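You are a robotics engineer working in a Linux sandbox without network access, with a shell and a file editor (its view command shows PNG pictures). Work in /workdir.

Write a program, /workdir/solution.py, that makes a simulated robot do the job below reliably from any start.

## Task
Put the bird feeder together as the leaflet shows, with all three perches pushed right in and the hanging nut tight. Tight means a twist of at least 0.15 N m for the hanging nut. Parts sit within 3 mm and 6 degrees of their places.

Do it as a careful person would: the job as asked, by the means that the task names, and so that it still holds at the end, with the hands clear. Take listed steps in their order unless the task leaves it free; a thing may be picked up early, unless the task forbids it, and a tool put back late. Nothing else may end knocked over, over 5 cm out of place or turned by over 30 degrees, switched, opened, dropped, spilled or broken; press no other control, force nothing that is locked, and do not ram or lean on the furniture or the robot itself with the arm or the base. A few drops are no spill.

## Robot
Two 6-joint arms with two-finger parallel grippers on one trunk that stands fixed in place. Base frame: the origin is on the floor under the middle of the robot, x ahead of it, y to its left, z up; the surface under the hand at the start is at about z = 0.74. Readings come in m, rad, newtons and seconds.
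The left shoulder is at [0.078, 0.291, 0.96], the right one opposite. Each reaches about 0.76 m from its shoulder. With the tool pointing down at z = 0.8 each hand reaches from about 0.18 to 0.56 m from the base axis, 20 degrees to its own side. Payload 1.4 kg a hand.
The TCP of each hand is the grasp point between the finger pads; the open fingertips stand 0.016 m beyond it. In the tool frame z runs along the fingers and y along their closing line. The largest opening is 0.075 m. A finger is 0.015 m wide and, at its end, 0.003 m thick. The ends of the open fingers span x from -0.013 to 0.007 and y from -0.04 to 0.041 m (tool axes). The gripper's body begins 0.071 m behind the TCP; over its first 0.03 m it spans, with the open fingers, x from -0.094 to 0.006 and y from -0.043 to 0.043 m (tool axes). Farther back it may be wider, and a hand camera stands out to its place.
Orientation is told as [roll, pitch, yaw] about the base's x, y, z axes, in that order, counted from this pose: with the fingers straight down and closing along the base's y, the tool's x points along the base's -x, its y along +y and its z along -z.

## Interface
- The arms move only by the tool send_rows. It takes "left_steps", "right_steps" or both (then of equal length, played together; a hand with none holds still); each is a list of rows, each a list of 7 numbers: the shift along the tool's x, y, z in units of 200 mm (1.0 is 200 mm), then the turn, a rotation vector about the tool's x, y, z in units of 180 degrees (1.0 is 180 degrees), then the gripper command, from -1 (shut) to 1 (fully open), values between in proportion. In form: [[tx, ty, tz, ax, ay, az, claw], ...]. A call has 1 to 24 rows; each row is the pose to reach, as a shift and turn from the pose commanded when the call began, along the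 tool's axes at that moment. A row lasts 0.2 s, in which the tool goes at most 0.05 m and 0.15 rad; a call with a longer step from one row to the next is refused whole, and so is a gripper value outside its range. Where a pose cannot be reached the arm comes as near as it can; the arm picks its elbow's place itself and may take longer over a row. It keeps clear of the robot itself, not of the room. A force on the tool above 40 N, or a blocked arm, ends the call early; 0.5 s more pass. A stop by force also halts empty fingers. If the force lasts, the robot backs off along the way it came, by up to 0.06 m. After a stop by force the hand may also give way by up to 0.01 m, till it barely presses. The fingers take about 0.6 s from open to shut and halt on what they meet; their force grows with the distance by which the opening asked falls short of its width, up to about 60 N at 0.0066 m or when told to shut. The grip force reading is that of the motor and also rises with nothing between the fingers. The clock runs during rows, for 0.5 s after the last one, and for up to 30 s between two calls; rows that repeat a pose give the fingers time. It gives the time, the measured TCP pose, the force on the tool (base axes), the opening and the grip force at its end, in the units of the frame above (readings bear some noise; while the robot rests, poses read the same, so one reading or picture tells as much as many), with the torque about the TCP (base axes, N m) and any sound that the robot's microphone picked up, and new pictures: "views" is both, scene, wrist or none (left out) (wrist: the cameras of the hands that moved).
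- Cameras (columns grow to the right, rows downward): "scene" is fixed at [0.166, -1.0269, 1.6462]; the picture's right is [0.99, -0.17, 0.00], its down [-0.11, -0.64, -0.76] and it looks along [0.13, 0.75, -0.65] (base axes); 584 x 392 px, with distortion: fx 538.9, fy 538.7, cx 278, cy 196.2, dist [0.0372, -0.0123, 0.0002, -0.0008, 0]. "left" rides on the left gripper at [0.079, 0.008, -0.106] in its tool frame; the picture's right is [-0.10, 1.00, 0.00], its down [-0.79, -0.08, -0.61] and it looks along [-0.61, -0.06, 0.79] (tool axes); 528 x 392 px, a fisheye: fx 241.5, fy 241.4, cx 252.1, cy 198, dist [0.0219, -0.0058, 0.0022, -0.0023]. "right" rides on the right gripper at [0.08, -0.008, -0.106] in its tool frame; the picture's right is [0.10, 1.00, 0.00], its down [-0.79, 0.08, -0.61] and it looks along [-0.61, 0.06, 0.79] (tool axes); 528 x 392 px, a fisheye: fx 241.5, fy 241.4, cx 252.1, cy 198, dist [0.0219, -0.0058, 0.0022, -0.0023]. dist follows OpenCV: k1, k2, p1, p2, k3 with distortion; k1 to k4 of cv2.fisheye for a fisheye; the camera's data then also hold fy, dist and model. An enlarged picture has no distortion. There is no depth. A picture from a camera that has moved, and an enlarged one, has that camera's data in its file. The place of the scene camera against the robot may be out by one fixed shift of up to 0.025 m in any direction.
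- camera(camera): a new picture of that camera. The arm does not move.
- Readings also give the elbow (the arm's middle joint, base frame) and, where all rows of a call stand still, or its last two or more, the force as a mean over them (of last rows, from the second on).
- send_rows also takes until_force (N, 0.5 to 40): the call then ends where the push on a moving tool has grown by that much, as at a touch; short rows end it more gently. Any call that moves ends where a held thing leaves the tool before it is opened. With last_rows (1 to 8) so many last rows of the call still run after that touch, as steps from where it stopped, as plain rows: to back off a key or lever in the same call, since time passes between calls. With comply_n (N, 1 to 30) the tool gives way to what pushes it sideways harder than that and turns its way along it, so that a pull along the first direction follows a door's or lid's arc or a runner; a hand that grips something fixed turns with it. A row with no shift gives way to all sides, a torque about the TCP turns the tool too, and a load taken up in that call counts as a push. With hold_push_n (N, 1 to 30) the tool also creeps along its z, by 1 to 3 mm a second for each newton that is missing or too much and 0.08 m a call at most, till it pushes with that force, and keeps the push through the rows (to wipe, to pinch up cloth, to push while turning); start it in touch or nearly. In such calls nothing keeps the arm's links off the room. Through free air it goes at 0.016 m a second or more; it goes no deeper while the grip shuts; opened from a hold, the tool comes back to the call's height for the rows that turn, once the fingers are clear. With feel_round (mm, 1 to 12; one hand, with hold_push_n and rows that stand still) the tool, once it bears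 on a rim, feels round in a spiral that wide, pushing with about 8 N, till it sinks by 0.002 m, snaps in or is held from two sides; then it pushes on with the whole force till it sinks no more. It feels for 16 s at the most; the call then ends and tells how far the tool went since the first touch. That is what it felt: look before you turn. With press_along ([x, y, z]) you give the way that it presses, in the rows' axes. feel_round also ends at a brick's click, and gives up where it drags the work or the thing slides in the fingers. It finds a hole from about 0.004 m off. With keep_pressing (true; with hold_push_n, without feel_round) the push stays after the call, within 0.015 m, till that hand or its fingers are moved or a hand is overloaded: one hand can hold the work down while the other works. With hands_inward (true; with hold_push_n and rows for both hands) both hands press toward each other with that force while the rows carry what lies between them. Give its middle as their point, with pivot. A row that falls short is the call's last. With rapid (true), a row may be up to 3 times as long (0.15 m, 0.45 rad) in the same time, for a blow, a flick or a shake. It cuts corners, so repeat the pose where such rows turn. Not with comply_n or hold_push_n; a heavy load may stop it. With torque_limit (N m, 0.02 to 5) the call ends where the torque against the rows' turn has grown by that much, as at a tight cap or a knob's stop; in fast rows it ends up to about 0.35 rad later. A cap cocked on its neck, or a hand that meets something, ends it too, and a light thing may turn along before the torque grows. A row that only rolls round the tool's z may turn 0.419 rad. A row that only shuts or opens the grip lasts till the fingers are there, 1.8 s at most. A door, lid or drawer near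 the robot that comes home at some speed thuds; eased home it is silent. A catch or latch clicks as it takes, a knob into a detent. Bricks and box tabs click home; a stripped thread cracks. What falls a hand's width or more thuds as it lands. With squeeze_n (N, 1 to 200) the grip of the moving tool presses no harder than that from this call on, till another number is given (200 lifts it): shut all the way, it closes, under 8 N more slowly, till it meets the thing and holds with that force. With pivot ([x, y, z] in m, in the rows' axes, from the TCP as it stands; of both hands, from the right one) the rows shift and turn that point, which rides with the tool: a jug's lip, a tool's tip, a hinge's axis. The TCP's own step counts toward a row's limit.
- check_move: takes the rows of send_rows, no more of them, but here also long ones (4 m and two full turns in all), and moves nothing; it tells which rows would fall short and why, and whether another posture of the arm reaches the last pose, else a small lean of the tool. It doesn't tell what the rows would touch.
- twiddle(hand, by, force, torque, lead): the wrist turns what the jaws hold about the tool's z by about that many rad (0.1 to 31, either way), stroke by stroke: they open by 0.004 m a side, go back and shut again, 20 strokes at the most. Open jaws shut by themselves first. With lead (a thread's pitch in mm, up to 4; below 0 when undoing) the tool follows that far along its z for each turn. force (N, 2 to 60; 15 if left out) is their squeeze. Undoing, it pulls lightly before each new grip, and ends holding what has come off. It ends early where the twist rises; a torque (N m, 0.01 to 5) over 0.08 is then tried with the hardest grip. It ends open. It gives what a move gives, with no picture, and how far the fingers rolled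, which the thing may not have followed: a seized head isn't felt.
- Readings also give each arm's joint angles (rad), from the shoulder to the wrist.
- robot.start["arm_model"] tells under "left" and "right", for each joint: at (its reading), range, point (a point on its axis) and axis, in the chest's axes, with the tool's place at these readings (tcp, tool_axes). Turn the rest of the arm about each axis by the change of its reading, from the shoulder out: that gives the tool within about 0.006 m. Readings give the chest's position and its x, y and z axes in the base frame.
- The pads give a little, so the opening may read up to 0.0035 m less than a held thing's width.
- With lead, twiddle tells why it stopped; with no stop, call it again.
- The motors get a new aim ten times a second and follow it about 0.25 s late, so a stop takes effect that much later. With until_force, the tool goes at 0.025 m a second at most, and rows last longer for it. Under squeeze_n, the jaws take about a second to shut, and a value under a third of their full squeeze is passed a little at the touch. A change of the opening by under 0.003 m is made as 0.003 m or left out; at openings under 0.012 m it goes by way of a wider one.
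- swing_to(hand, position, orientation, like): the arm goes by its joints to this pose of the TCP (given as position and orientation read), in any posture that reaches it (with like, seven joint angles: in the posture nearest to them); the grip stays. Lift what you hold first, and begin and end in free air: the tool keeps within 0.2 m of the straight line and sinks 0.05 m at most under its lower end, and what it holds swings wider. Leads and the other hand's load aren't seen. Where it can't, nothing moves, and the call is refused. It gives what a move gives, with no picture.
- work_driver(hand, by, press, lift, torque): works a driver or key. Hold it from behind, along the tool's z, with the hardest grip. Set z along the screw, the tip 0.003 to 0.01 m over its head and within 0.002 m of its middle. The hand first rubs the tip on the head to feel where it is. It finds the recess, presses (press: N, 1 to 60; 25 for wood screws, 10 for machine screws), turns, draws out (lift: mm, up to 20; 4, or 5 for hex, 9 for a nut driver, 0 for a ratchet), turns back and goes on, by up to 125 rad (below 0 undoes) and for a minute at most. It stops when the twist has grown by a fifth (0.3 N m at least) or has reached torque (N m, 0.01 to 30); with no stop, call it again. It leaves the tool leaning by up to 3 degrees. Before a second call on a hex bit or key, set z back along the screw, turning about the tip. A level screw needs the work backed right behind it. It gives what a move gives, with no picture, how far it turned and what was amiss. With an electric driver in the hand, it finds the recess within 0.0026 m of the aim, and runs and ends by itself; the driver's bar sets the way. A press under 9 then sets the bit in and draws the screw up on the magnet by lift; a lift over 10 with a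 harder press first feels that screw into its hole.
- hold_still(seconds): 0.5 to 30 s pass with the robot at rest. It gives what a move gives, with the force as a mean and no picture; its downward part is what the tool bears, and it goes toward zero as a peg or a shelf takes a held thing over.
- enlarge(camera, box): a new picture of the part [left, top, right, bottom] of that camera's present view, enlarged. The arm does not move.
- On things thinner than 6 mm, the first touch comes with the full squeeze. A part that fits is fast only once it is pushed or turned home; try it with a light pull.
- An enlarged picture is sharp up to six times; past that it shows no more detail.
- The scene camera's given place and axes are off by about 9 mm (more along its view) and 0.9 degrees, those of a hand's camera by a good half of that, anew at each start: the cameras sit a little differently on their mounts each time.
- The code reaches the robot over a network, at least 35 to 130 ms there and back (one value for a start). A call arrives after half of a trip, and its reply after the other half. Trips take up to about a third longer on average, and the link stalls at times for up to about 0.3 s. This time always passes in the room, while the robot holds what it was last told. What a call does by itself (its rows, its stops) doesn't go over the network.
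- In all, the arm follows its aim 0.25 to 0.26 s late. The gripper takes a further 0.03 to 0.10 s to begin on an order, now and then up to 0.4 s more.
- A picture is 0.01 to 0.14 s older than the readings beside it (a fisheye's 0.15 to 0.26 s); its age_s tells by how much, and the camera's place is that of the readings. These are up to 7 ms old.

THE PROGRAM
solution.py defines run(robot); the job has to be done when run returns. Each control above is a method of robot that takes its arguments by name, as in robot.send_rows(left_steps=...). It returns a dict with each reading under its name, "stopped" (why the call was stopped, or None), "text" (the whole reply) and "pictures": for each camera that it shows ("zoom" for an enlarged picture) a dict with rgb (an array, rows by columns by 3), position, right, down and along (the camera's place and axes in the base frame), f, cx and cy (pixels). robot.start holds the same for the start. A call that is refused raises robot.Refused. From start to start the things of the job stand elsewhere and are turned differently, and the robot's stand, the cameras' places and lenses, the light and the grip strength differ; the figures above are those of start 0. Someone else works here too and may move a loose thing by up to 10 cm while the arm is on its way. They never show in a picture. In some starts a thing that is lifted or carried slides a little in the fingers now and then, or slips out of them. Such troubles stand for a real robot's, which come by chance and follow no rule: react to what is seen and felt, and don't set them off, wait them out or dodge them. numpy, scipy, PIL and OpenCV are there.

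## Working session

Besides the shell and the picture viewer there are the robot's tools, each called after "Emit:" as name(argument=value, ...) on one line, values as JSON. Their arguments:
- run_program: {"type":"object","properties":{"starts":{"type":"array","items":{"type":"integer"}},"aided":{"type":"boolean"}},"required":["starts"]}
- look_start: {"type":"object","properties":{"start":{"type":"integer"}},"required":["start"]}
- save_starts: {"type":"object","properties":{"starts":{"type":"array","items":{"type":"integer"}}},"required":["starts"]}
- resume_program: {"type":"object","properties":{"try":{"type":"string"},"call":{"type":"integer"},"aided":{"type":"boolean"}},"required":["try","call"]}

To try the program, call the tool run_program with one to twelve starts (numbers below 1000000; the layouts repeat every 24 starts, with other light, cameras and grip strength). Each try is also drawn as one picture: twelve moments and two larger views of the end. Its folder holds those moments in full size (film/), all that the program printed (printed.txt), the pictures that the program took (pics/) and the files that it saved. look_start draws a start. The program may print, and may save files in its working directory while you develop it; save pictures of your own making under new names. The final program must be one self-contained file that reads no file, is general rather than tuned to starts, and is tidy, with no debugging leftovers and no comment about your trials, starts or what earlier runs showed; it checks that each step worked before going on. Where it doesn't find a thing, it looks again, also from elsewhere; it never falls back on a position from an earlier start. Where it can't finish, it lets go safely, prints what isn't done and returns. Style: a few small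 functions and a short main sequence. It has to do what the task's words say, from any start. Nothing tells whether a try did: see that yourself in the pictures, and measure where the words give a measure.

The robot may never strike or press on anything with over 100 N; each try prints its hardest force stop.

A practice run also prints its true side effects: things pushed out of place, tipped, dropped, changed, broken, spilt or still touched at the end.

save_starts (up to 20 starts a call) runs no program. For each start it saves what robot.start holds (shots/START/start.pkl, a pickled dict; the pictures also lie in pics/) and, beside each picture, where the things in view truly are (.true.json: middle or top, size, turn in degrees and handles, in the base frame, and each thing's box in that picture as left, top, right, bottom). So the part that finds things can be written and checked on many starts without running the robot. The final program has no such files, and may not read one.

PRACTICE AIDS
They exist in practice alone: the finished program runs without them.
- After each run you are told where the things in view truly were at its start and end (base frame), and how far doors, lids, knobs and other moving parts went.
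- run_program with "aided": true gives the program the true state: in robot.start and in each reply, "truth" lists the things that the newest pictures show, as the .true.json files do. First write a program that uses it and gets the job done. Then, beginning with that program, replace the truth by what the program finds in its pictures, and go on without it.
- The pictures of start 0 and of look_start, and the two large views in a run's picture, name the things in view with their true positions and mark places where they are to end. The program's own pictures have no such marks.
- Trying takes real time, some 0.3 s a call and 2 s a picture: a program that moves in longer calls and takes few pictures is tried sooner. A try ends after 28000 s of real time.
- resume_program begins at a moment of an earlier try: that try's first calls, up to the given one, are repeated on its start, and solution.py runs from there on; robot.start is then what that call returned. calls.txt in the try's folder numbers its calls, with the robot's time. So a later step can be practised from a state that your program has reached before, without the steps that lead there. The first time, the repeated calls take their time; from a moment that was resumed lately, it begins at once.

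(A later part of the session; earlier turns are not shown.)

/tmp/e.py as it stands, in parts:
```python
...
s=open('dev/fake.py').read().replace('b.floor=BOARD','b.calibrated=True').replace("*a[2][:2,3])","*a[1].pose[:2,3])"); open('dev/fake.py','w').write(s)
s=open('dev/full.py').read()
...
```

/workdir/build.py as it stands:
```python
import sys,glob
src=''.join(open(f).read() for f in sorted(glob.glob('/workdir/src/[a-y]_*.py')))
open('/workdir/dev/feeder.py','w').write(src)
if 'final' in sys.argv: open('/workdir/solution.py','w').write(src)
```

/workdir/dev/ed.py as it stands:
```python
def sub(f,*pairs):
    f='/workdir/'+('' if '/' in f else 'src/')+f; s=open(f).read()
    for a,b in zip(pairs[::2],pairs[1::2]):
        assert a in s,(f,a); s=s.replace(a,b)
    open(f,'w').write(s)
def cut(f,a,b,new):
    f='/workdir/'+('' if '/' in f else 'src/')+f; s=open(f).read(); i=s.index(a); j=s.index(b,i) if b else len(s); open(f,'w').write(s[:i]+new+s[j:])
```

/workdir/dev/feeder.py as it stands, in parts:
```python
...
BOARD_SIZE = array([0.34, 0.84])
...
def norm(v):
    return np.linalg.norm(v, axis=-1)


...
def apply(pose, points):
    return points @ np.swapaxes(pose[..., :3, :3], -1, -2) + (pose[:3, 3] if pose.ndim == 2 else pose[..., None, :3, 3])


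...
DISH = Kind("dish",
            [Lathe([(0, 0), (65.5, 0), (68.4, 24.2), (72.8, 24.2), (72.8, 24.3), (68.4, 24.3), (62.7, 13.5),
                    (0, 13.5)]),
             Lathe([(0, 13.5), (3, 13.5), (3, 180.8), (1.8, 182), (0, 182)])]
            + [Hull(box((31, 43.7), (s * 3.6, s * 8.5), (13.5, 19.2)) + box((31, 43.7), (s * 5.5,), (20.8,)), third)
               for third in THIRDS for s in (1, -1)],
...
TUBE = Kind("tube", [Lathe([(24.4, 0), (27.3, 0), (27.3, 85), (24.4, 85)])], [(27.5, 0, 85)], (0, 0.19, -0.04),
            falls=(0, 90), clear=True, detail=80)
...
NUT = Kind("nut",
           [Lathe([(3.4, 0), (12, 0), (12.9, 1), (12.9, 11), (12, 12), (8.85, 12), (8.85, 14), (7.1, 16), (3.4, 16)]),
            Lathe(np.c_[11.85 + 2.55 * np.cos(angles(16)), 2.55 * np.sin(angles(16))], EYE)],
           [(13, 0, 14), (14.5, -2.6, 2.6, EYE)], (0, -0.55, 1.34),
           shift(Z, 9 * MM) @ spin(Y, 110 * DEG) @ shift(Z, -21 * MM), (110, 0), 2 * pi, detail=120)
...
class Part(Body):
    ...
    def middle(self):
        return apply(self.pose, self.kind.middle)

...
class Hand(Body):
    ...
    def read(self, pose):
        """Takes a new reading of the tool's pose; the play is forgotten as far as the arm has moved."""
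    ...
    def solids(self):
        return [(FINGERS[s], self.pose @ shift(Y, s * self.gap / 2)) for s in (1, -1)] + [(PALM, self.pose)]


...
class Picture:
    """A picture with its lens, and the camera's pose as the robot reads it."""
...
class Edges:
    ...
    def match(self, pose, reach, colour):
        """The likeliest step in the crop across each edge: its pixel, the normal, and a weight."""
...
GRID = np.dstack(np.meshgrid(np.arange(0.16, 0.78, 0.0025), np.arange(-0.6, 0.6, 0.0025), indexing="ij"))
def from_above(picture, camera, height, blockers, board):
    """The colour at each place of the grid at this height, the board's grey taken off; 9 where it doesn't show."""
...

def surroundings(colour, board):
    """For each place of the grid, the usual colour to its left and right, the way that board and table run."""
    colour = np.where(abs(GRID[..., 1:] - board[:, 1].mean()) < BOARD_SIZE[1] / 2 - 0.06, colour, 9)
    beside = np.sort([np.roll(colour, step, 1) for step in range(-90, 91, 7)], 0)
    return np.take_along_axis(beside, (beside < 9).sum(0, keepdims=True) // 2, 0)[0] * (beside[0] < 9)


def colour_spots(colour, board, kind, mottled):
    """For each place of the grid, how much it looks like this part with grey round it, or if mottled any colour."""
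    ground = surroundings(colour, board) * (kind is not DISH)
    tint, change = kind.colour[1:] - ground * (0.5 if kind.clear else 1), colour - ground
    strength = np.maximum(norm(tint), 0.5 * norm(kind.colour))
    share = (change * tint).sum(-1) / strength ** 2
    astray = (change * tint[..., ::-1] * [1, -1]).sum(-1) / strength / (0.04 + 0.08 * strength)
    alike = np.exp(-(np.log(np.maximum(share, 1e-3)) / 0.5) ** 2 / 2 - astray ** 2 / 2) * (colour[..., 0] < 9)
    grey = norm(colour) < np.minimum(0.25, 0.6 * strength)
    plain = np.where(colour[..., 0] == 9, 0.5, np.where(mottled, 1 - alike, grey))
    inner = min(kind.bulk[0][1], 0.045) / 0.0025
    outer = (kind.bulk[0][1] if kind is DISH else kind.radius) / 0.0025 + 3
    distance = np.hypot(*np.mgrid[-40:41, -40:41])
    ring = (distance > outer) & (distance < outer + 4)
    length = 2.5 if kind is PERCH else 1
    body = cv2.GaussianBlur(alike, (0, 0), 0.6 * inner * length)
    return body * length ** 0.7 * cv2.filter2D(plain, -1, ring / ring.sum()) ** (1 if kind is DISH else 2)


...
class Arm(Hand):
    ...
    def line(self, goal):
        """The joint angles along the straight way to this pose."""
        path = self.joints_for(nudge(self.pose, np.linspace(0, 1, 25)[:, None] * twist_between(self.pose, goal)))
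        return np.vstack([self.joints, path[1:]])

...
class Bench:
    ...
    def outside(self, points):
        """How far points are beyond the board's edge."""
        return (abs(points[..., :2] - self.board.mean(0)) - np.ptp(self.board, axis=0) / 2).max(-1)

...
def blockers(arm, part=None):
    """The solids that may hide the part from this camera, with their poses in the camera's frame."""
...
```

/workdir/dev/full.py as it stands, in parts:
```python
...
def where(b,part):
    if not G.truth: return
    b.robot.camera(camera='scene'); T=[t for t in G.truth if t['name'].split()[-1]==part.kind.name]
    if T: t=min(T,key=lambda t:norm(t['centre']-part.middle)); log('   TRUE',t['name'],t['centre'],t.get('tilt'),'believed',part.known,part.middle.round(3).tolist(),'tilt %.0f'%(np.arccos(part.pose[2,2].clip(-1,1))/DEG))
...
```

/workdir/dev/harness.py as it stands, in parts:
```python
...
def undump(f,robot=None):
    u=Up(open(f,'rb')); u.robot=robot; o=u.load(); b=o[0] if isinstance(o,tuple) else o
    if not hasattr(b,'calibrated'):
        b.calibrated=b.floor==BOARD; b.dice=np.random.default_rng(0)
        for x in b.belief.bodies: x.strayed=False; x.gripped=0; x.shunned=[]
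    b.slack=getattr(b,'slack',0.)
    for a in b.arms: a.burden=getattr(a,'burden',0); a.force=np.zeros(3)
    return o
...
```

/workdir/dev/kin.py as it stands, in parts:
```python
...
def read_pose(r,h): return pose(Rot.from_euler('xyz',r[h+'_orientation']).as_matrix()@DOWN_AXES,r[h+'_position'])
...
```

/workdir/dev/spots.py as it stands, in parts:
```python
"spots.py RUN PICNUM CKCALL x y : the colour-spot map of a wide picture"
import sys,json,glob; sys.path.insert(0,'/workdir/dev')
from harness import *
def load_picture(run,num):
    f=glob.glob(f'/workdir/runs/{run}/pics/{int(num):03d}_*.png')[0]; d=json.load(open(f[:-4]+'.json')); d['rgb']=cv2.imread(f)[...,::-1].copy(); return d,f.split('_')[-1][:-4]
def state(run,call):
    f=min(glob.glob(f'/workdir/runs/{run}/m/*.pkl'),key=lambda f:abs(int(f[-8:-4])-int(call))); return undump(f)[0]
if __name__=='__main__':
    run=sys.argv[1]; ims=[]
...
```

View /workdir/pics/m.png

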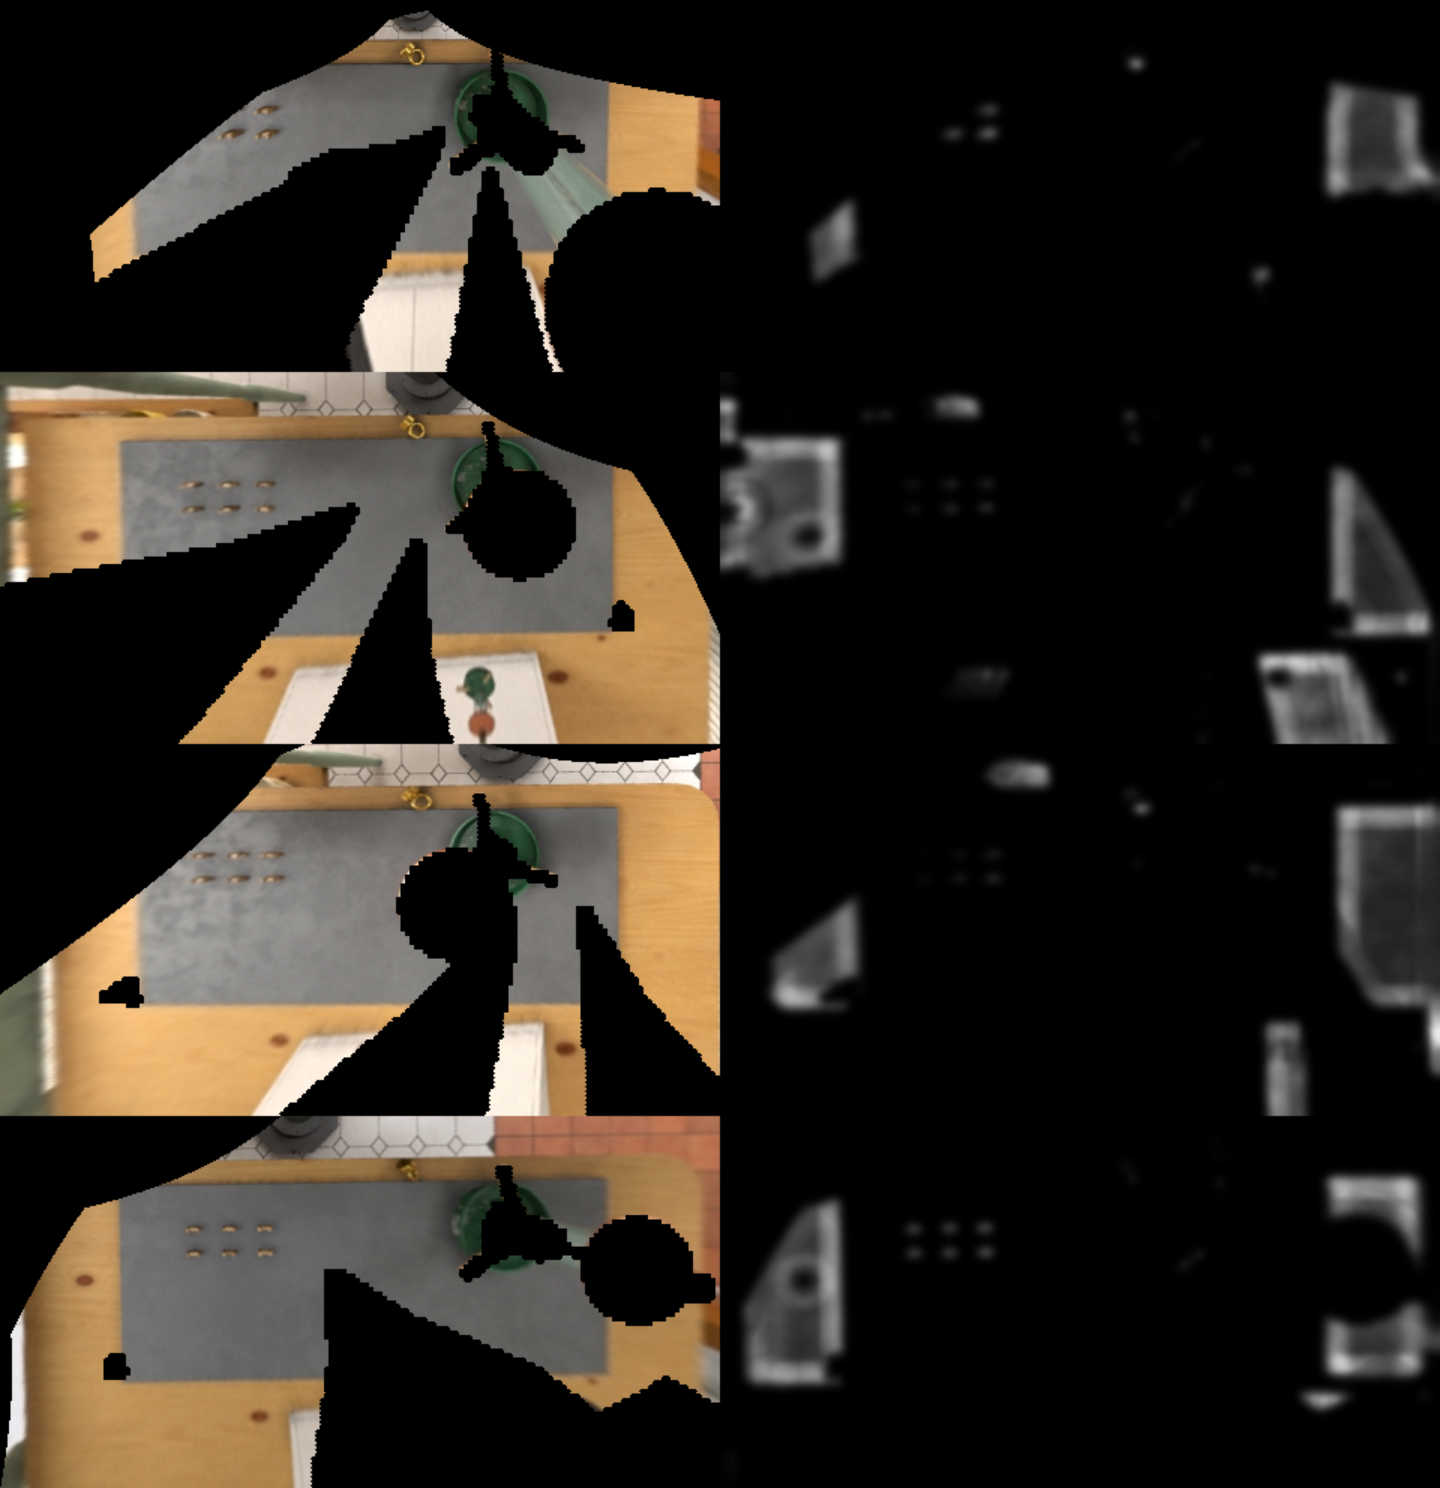

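```bash
cd /workdir && ls runs | sed 's/_start.*//' | sort | uniq -c | awk '$1>=6{printf "%s:%s ",$2,$1}'; echo; for r in 094 095 096; do for d in runs/${r}_*; do grep -h "trouble\|not done\|not sure" $d/printed.txt | sed "s/^[0-9]* //; s/^/$(basename $d) /"; done; done | cut -c1-110; ls runs/094_* | head -20
```

```text
081:6 082:12 083:12 084:12 085:12 091:6 093:10 094:6 095:12 096:12 097:12 098:12 
094_start167 trouble: the dish was moved during the survey
094_start170 trouble: the collar slipped out
095_start144 trouble: the cone is not as it was
095_start144 trouble: the collar slipped out
095_start144 trouble: the tube slipped out
095_start149 trouble: the cone slipped out
095_start149 trouble: the left arm was stopped: stopped in row 1 (left hand): the held thing left the tool; th
095_start149 trouble: cannot see the feeder
095_start154 trouble: there is no room or reach for the roof
095_start157 trouble: the collar slipped out
095_start157 trouble: the collar slipped out
095_start167 trouble: the cone is not as it was
096_start192 trouble: the right arm did not get there
096_start193 trouble: the nut slipped out
096_start195 trouble: the roof does not go down
096_start198 trouble: the perch slipped out
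096_start198 trouble: the tube is not as it was
096_start200 trouble: the dish was moved during the survey
096_start200 trouble: the left arm was stopped: stopped in row 4 (left hand): the arm was blocked; the command
096_start200 trouble: the dish slipped out
096_start200 trouble: the nut slipped out
096_start200 trouble: there is no room or reach for the nut
096_start200 trouble: there is no room or reach for the nut
096_start200 trouble: there is no room or reach for the nut
096_start200 trouble: there is no room or reach for the nut
096_start200 trouble: there is no room or reach for the nut
096_start200 trouble: there is no room or reach for the nut
096_start200 trouble: there is no room or reach for the nut
096_start200 trouble: there is no room or reach for the nut
096_start200 trouble: there is no room or reach for the nut
096_start200 not done: stack (nut)
096_start200 not done: tighten (nut)
096_start200 not done: fit perch (perch)
096_start200 not done: fit perch (perch)
096_start200 not done: fit perch (perch)
096_start201 trouble: a perch does not go right in
096_start201 trouble: a perch does not go right in
096_start201 trouble: a perch does not go right in
096_start201 trouble: a perch does not go right in
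096_start201 trouble: a perch does not go right in
096_start201 trouble: a perch does not go right in
096_start201 trouble: a perch does not go right in
096_start201 trouble: a perch does not go right in
096_start201 trouble: a perch does not go right in
runs/094_start146:
calls.txt
ck_end.pkl
ck_s0.pkl
ck_s1.pkl
ck_s2.pkl
ck_s3.pkl
ck_s4.pkl
film
film.png
log.txt
m
pics
printed.txt
sends.pkl
solution.py
tenon_0214.jpg
tenon_0291.jpg
tenon_0316.jpg
tenon_0387.jpg
```

```bash
cd /workdir && grep -h "TRUE" runs/0[6-9]*/log.txt | grep -o "TRUE [a-z ]*\[[^]]*\] [0-9None]*" | sort | uniq | awk '{print}' | python3 -c "
import sys,re
for l in sys.stdin:
    m=re.match(r'TRUE (.*) \[(.*)\] (.*)',l); v=[float(x) for x in m[2].split(',')]
    if m[1]=='hanging nut' : print(m[1],v,m[3])
" | awk '{print}' | head -60; grep -l "TRUE hanging nut \[[^]]*, 0.7\(4[0-9]*\|5[0-3]*\)\]" runs/*/log.txt
```

```text
hanging nut [0.207, -0.917, 0.009] 110
hanging nut [0.246, -0.084, 0.761] 94
hanging nut [0.252, 0.067, 0.758] 110
hanging nut [0.253, 0.084, 0.75] 103
hanging nut [0.258, -0.117, 0.758] 110
hanging nut [0.279, -0.017, 0.758] 110
hanging nut [0.286, -0.205, 0.761] 95
hanging nut [0.289, -0.095, 0.758] 110
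hanging nut [0.299, -0.105, 0.749] 110
hanging nut [0.322, -0.122, 0.758] 110
hanging nut [0.333, 0.01, 0.787] 28
hanging nut [0.343, -0.069, 0.758] 110
hanging nut [0.369, 0.208, 0.758] 110
hanging nut [0.378, 0.111, 0.758] 110
hanging nut [0.379, -0.063, 0.758] 110
hanging nut [0.395, -0.159, 0.758] 110
hanging nut [0.397, -0.082, 0.758] 110
hanging nut [0.399, -0.012, 0.013] 92
hanging nut [0.411, 0.001, 0.758] 110
hanging nut [0.421, -0.102, 0.758] 107
hanging nut [0.48, -0.156, 0.758] 110
hanging nut [0.487, 0.125, 0.758] 110
hanging nut [0.522, 0.035, 0.758] 110
hanging nut [0.537, 0.222, 0.758] 110
hanging nut [0.576, -0.299, 0.009] 108
hanging nut [0.755, -0.216, 0.749] 110
runs/097_start206/log.txt
runs/098_start211/log.txt
runs/098_start212/log.txt
```

```bash
cd /workdir && grep -n "TRUE\|injected\|Error" runs/097_start206/log.txt | head; ls runs/097_start206/pics | tail -4; cat > /tmp/c.py <<'EOF'
import sys; sys.path.insert(0,'/workdir/dev')
from spots import *
import matplotlib
EOF
python3 /tmp/c.py 2>&1 | tail -1; cat > /tmp/c.py <<'EOF'
import sys; sys.path.insert(0,'/workdir/dev')
from spots import *
def wide(run,lo,hi):
    calls=[l.split() for l in open(f'/workdir/runs/{run}/calls.txt')]; calls=[c for c in calls if c and c[0].isdigit() and c[3] in('enlarge','camera')]
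    pics=sorted(int(os.path.basename(f).split('_')[0]) for f in glob.glob(f'/workdir/runs/{run}/pics/*.png')); pics=[p for p in pics if p]
    return [(p,int(c[0])) for c,p in zip(calls,pics) if c[3]=='camera' and lo<=int(c[0])<=hi and not glob.glob(f'/workdir/runs/{run}/pics/{p:03d}_scene.png')]
if __name__=='__main__':
  rows=[]
  for run,lo,hi,true in [('098_start211',540,570,(.253,.084)),('098_start213',540,551,(.537,.222)),('098_start215',636,650,(.522,.035)),('098_start218',495,514,(.322,-.122)),('098_start222',518,535,(.487,.125)),('098_start212',462,510,(.755,-.216))]:
    ims=[]
    for num,call in wide(run,lo,hi):
        d,side=load_picture(run,num); b=state(run,call+1); arm=getattr(b,side); pic=Picture(d); arm.read(pic.read_pose@inv(arm.mount))
        colour=from_above(pic,arm.camera.pose,.009,blockers(arm),b.board); m=(norm(GRID-true)<.035); c=colour[m]
        if (c[:,0]<9).mean()<.8 or len(ims)>4: continue
        im=np.full((300,300,3),255,np.uint8); g=lambda u:(int(225+150*u[0]),int(260-90*u[1]))
        cv2.line(im,g((0,-1)),g((0,3)),(200,200,200)); cv2.line(im,g((-2,0)),g((1,0)),(200,200,200))
        for u in c: cv2.circle(im,g(u),1,(0,0,0),-1)
        cv2.circle(im,g(NUT.colour[1:]),5,(0,0,255)); cv2.putText(im,run[-3:]+' %d'%call,(3,15),0,.5,(255,0,0)); ims.append(im)
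    rows.append(np.hstack(ims+[np.full((300,300,3),255,np.uint8)]*(5-len(ims))))
  cv2.imwrite('/workdir/pics/m.png',np.vstack(rows))
EOF
cp /tmp/c.py dev/hues.py; python3 dev/hues.py
```

```text
455: 576  852.5 !! injected drop nut from dish [-34. -36. 212.]
457: 579  855.7    TRUE hanging nut [0.299, -0.105, 0.749] 110 believed False [0.407, 0.07, 0.758] tilt 110
506:KeyError: 'right_force'
621_zoom.json
621_zoom.png
625_scene.json
625_scene.png
ModuleNotFoundError: No module named 'matplotlib'
```

View /workdir/pics/m.png

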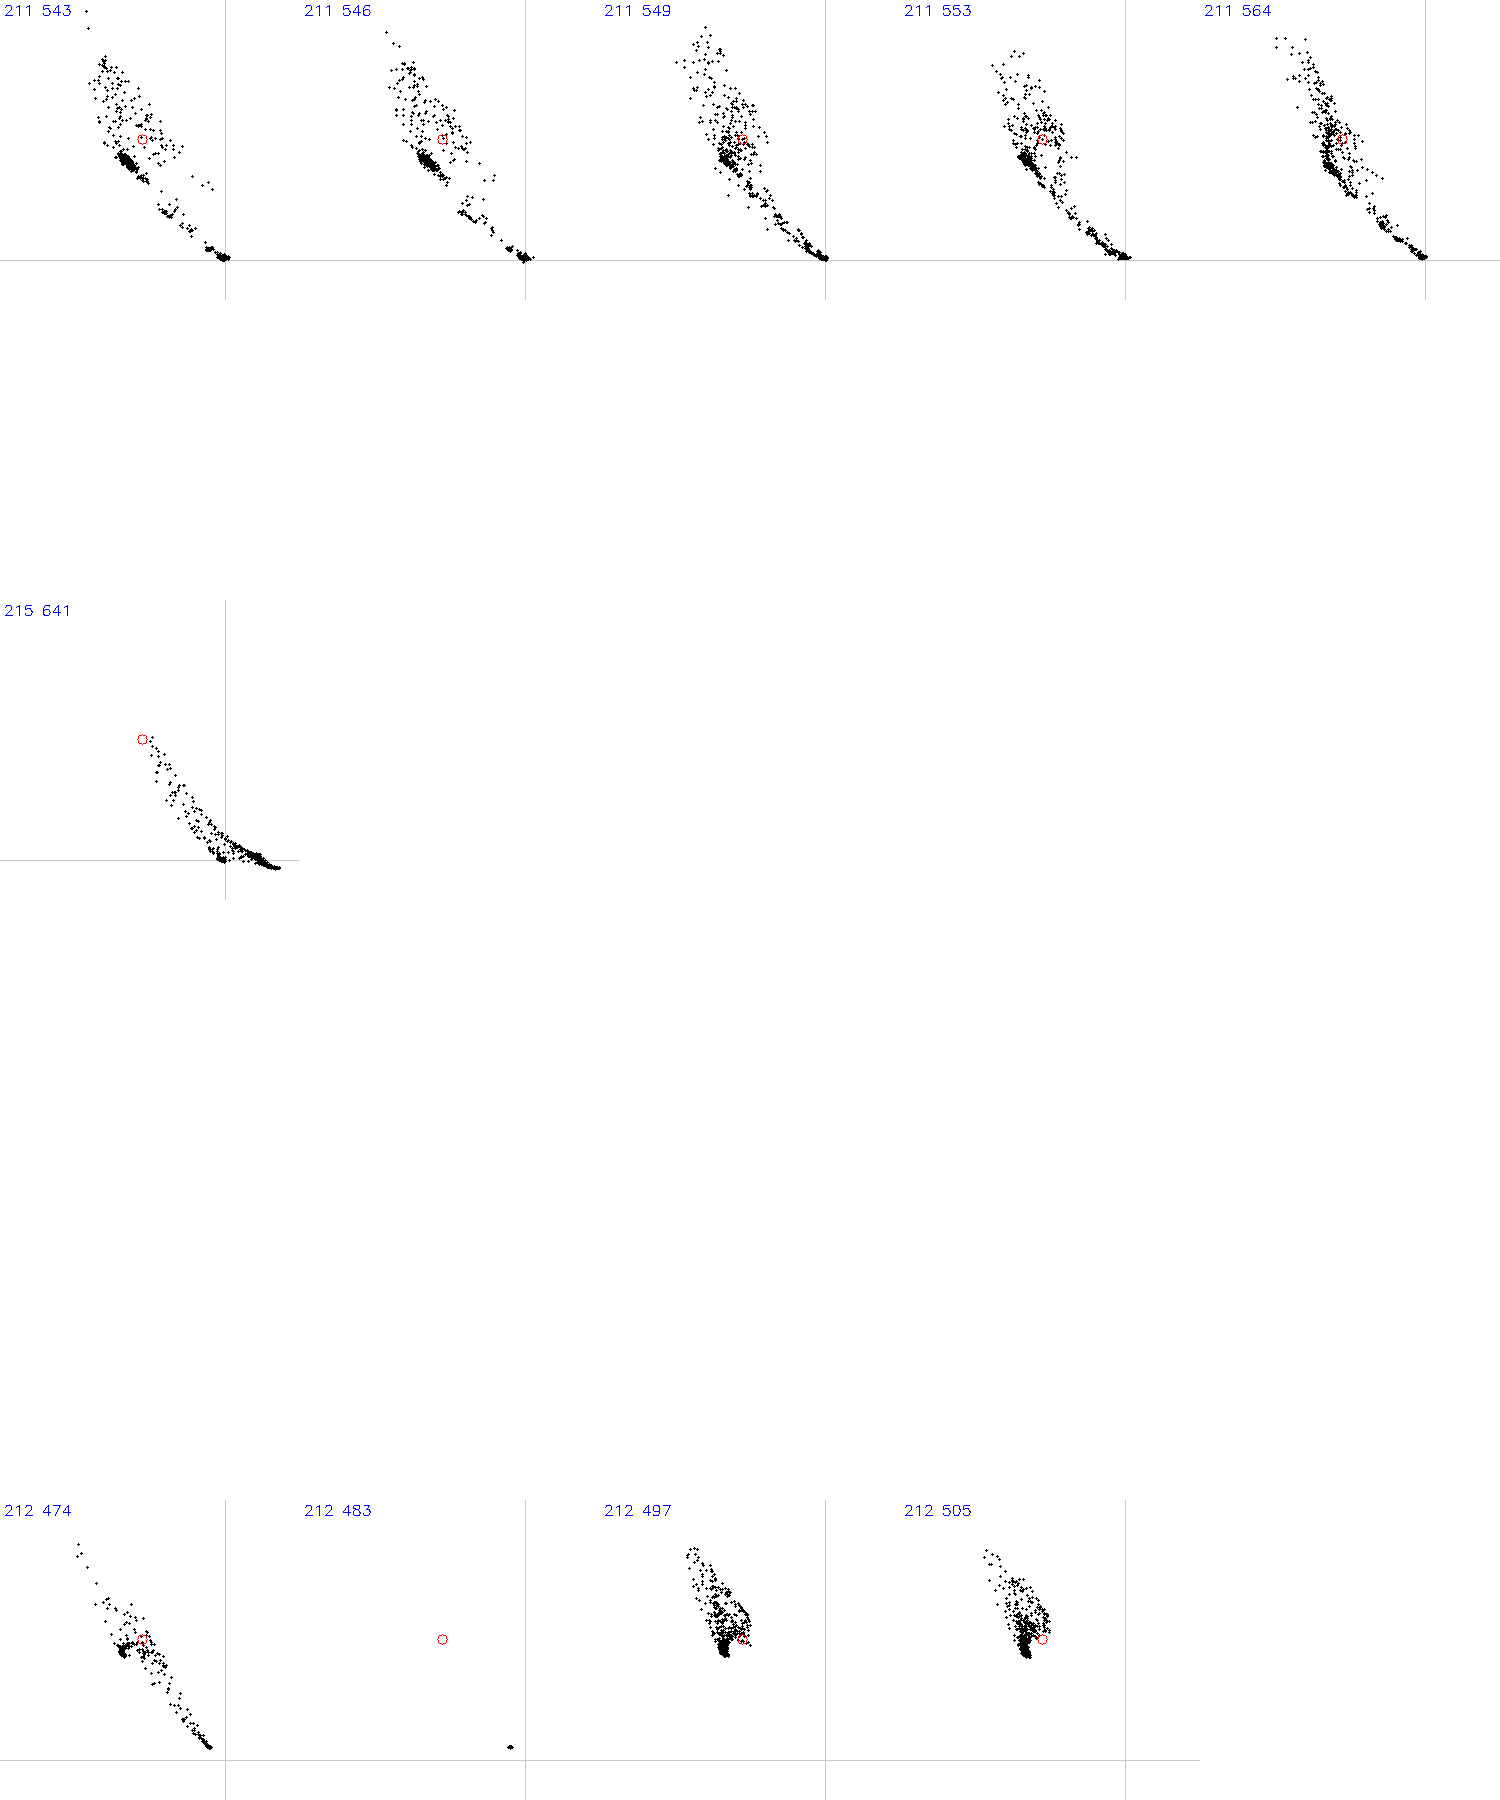

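```bash
cd /workdir && cp dev/feeder.py /tmp/feeder_old.py && python3 - <<'EOF'
import sys; sys.path.insert(0,'dev')
from ed import *
cut('c_vision.py','def surroundings(colour, board):','def colour_spots','''def usual(colour, where):
    """For each place of the grid, the usual colour of these places to its left and right."""
    beside = np.sort([np.roll(np.where(where, colour, 9), step, 1) for step in range(-90, 91, 7)], 0)
    return np.take_along_axis(beside, (beside < 9).sum(0, keepdims=True) // 2, 0)[0] * (beside[0] < 9)


def surroundings(colour, board):
    """For each place of the grid, the colour of the bare board or table there."""
    beyond = abs(GRID[..., 1:] - board[:, 1].mean()) - BOARD_SIZE[1] / 2
    inner, outer = usual(colour, beyond < -0.06), usual(colour, abs(beyond - 0.055) < 0.045)
    likelier = (norm(colour - outer) < norm(colour - inner))[..., None]
    return np.where(beyond > np.where(likelier, -0.012, 0.012), outer, inner)


''')
sub('c_vision.py','''    """For each place of the grid, how much it looks like this part with grey round it, or if mottled any colour."""
''','''    """For each place of the grid, how much it looks like this part with grey round it, or if mottled any colour.
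    The ground shows through the tube and is mirrored in the nut."""
''','(0.5 if kind.clear else 1)','(0.5 if kind in (TUBE, NUT) else 1)','/ strength / (0.04 + 0.08 * strength)','/ strength / (0.04 + 0.08 * (strength + norm(ground)))')
EOF
python3 build.py; python3 dev/spots.py 098_start211 .253 .084 590:544 600:554 612:565 616:569 | grep near
cat > dev/spotreg.py <<'EOF'
"old against new colour spots on the wide pictures of first searches"
import sys; sys.path.insert(0,'/workdir/dev'); sys.path.insert(0,'/tmp')
from hues import *
import feeder_old as O
def scores(M,colour,b,kind,true,parts,arm):
    K=getattr(M,{'dish':'DISH','cone':'CONE','collar':'COLLAR','perch':'PERCH','tube':'TUBE','roof':'ROOF','nut':'NUT'}[kind.name])
    out=b.outside(GRID); s=M.colour_spots(colour,b.board,K,out>-.015); s[(out>.05)|(GRID[...,1]*arm.outward<-.01-kind.radius)]=0
    far=np.min([norm(GRID-p.middle[:2])-p.kind.radius for p in parts],0)>.012
    return s[norm(GRID-true)<.02].max(),s[far].max()
res={}
for run in sorted(glob.glob('/workdir/runs/09[678]_*'))[int(sys.argv[1])::2]:
    run=os.path.basename(run); b0,n0,_=undump(f'/workdir/runs/{run}/ck_s0.pkl'); best_={}
    for num,call in wide(run,n0-22,n0):
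        d,side=load_picture(run,num); b=state(run,call+1); arm=getattr(b,side); pic=Picture(d); arm.read(pic.read_pose@inv(arm.mount)); hid=[s for h in b.arms for s in h.solids()]; hid=[(s,inv(arm.camera.pose)@p) for s,p in hid]
        for k,part in enumerate(b0.parts):
            if part.kind is DISH or part.middle[1]*arm.outward<-.01: continue
            colour=from_above(pic,arm.camera.pose,apply(part.kind.rest,part.kind.middle)[2],hid,b0.board)
            if (colour[norm(GRID-part.middle[:2])<.02][:,0]<9).mean()<.8: continue
            res.setdefault(part.kind.name,[]).append(scores(O,colour,b0,part.kind,part.middle[:2],b0.parts,arm)+scores(F,colour,b0,part.kind,part.middle[:2],b0.parts,arm))
for k,v in res.items():
    v=array(v); print(k,len(v),'true old/new p5',np.percentile(v[:,[0,2]],5,0),'median',np.median(v[:,[0,2]],0),'false old/new median',np.median(v[:,[1,3]],0),'p95',np.percentile(v[:,[1,3]],95,0),'beaten',(v[:,1]>v[:,0]).sum(),(v[:,3]>v[:,2]).sum(),'worst loss %.2f'%(v[:,0]-v[:,2]).max())
EOF
(timeout 550 python3 dev/spotreg.py 0 > /tmp/r0.txt 2>&1 & timeout 550 python3 dev/spotreg.py 1 > /tmp/r1.txt 2>&1; wait); cat /tmp/r0.txt /tmp/r1.txt
```

```text
590:544 left near true 0.31 top 0.33 [0.46 0.6 ] board [ 0.27 -0.41  0.61  0.43]
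600:554 left near true 0.31 top 0.48 [ 0.22 -0.19] board [ 0.27 -0.41  0.61  0.43]
612:565 left near true 0.45 top 0.47 [ 0.21 -0.09] board [ 0.27 -0.41  0.61  0.43]
616:569 right near true 0.43 top 0.49 [0.53 0.6 ] board [ 0.27 -0.41  0.61  0.43]
Traceback (most recent call last):
  File "/workdir/dev/spotreg.py", line 12, in <module>
    run=os.path.basename(run); b0,n0,_=undump(f'/workdir/runs/{run}/ck_s0.pkl'); best_={}
                                       ~~~~~~^^^^^^^^^^^^^^^^^^^^^^^^^^^^^^^^^^
  File "/workdir/dev/harness.py", line 44, in undump
    u=Up(open(f,'rb')); u.robot=robot; o=u.load(); b=o[0] if isinstance(o,tuple) else o
         ~~~~^^^^^^^^
FileNotFoundError: [Errno 2] No such file or directory: '/workdir/runs/096_start192/ck_s0.pkl'
Traceback (most recent call last):
  File "/workdir/dev/spotreg.py", line 12, in <module>
    run=os.path.basename(run); b0,n0,_=undump(f'/workdir/runs/{run}/ck_s0.pkl'); best_={}
                                       ~~~~~~^^^^^^^^^^^^^^^^^^^^^^^^^^^^^^^^^^
  File "/workdir/dev/harness.py", line 44, in undump
    u=Up(open(f,'rb')); u.robot=robot; o=u.load(); b=o[0] if isinstance(o,tuple) else o
         ~~~~^^^^^^^^
FileNotFoundError: [Errno 2] No such file or directory: '/workdir/runs/096_start193/ck_s0.pkl'
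```

View /workdir/pics/m.png

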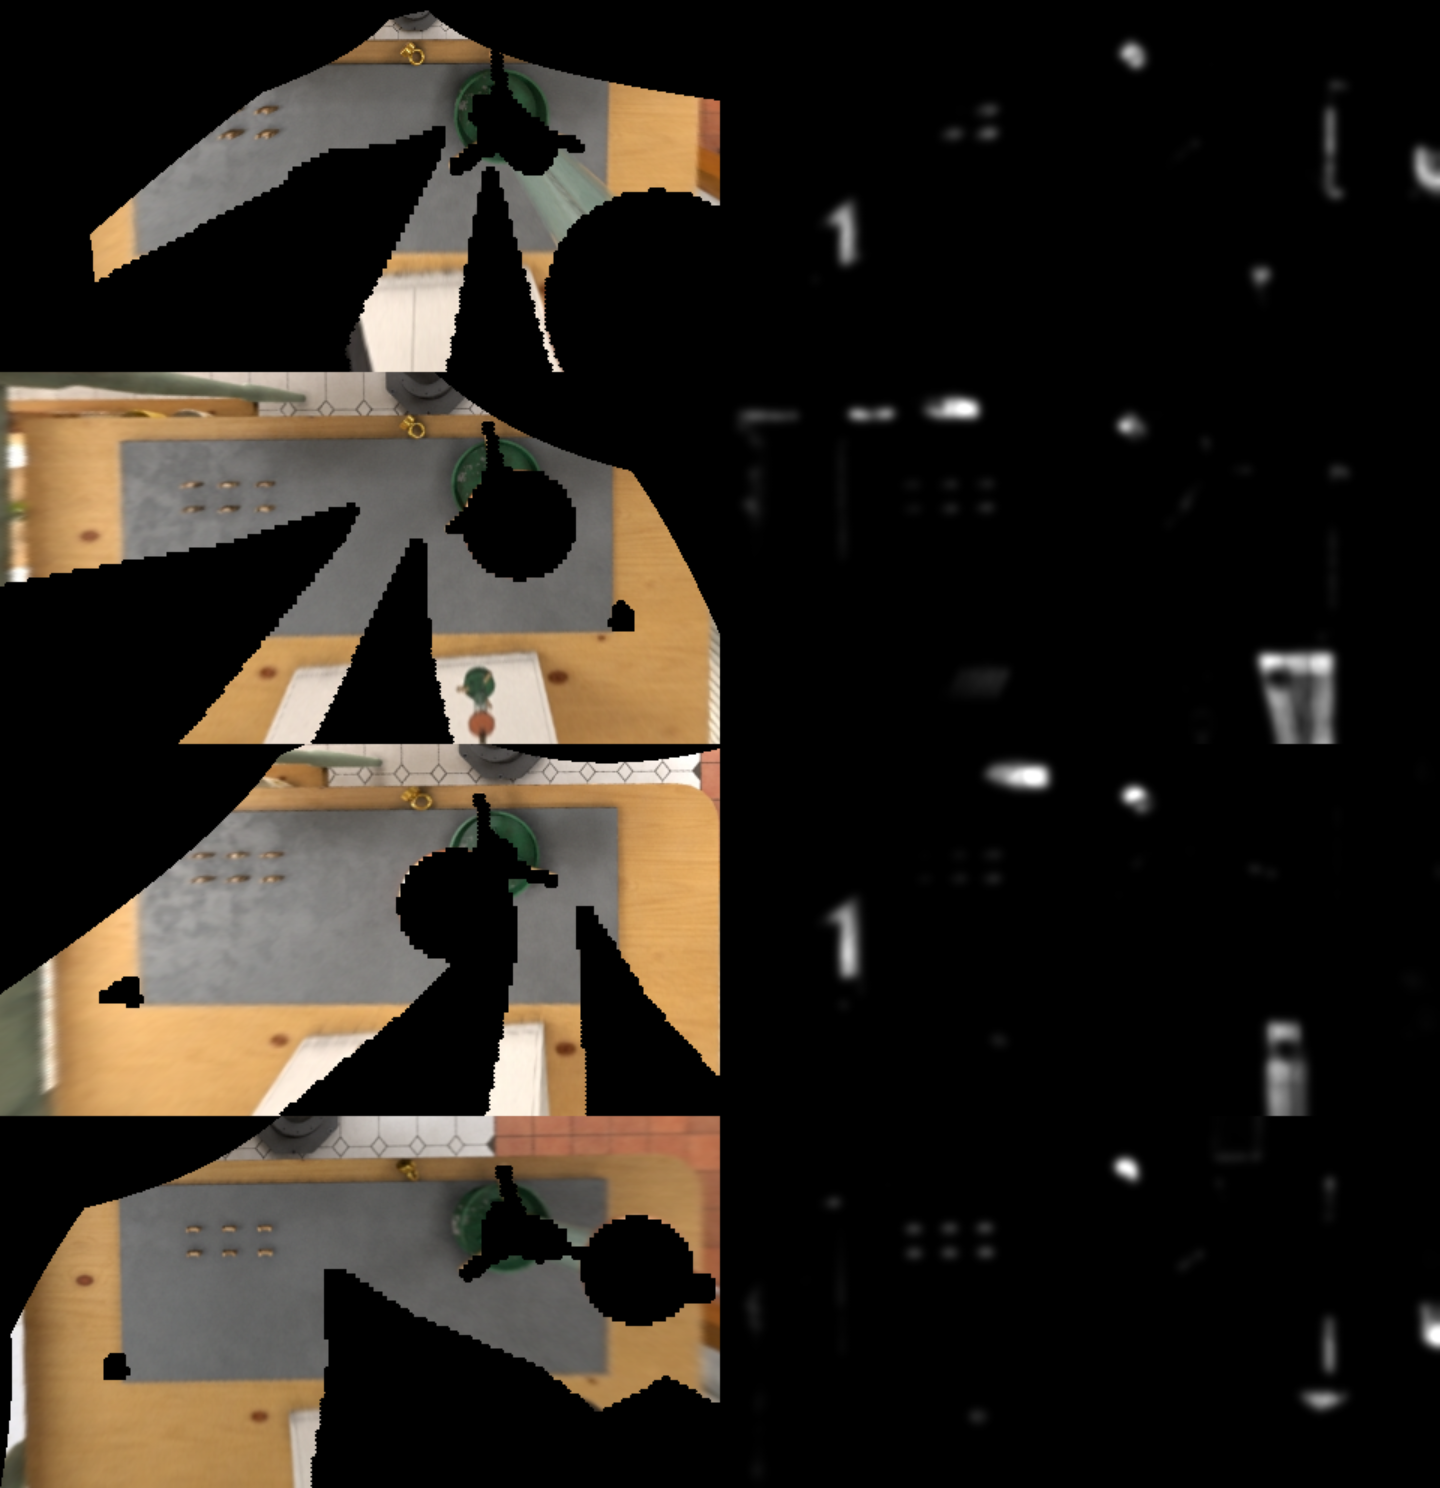

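```bash
cd /workdir && sed -i "s/09\[678\]_\*/09[78]_*/" dev/spotreg.py && (timeout 550 python3 dev/spotreg.py 0 > /tmp/r0.txt 2>&1 & timeout 550 python3 dev/spotreg.py 1 > /tmp/r1.txt 2>&1; wait); cat /tmp/r0.txt /tmp/r1.txt
```

```text
collar 24 true old/new p5 [0.3 0.3] median [0.61 0.61] false old/new median [0.1  0.11] p95 [0.16 0.16] beaten 0 0 worst loss 0.02
tube 21 true old/new p5 [0.29 0.29] median [0.49 0.5 ] false old/new median [0.09 0.16] p95 [0.22 0.26] beaten 0 1 worst loss 0.01
roof 17 true old/new p5 [0.46 0.46] median [0.57 0.63] false old/new median [0.17 0.17] p95 [0.25 0.24] beaten 0 0 worst loss -0.00
cone 16 true old/new p5 [0.63 0.63] median [0.73 0.73] false old/new median [0.12 0.09] p95 [0.16 0.15] beaten 0 0 worst loss -0.00
perch 37 true old/new p5 [0.82 0.82] median [1.07 1.07] false old/new median [0.62 0.66] p95 [0.72 0.75] beaten 0 0 worst loss -0.00
nut 16 true old/new p5 [0.33 0.38] median [0.47 0.59] false old/new median [0.34 0.23] p95 [0.38 0.42] beaten 2 1 worst loss 0.03
collar 19 true old/new p5 [0.24 0.25] median [0.55 0.55] false old/new median [0.09 0.09] p95 [0.15 0.15] beaten 0 0 worst loss 0.00
cone 20 true old/new p5 [0.56 0.58] median [0.71 0.71] false old/new median [0.13 0.1 ] p95 [0.21 0.21] beaten 0 0 worst loss -0.00
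tube 22 true old/new p5 [0.19 0.19] median [0.41 0.43] false old/new median [0.14 0.19] p95 [0.22 0.27] beaten 0 0 worst loss 0.00
roof 15 true old/new p5 [0.56 0.54] median [0.68 0.68] false old/new median [0.17 0.16] p95 [0.26 0.25] beaten 0 0 worst loss 0.03
perch 37 true old/new p5 [0.68 0.68] median [1.02 1.02] false old/new median [0.64 0.58] p95 [0.71 0.84] beaten 2 2 worst loss -0.00
nut 12 true old/new p5 [0.37 0.46] median [0.56 0.58] false old/new median [0.35 0.26] p95 [0.4  0.45] beaten 1 1 worst loss 0.01
```

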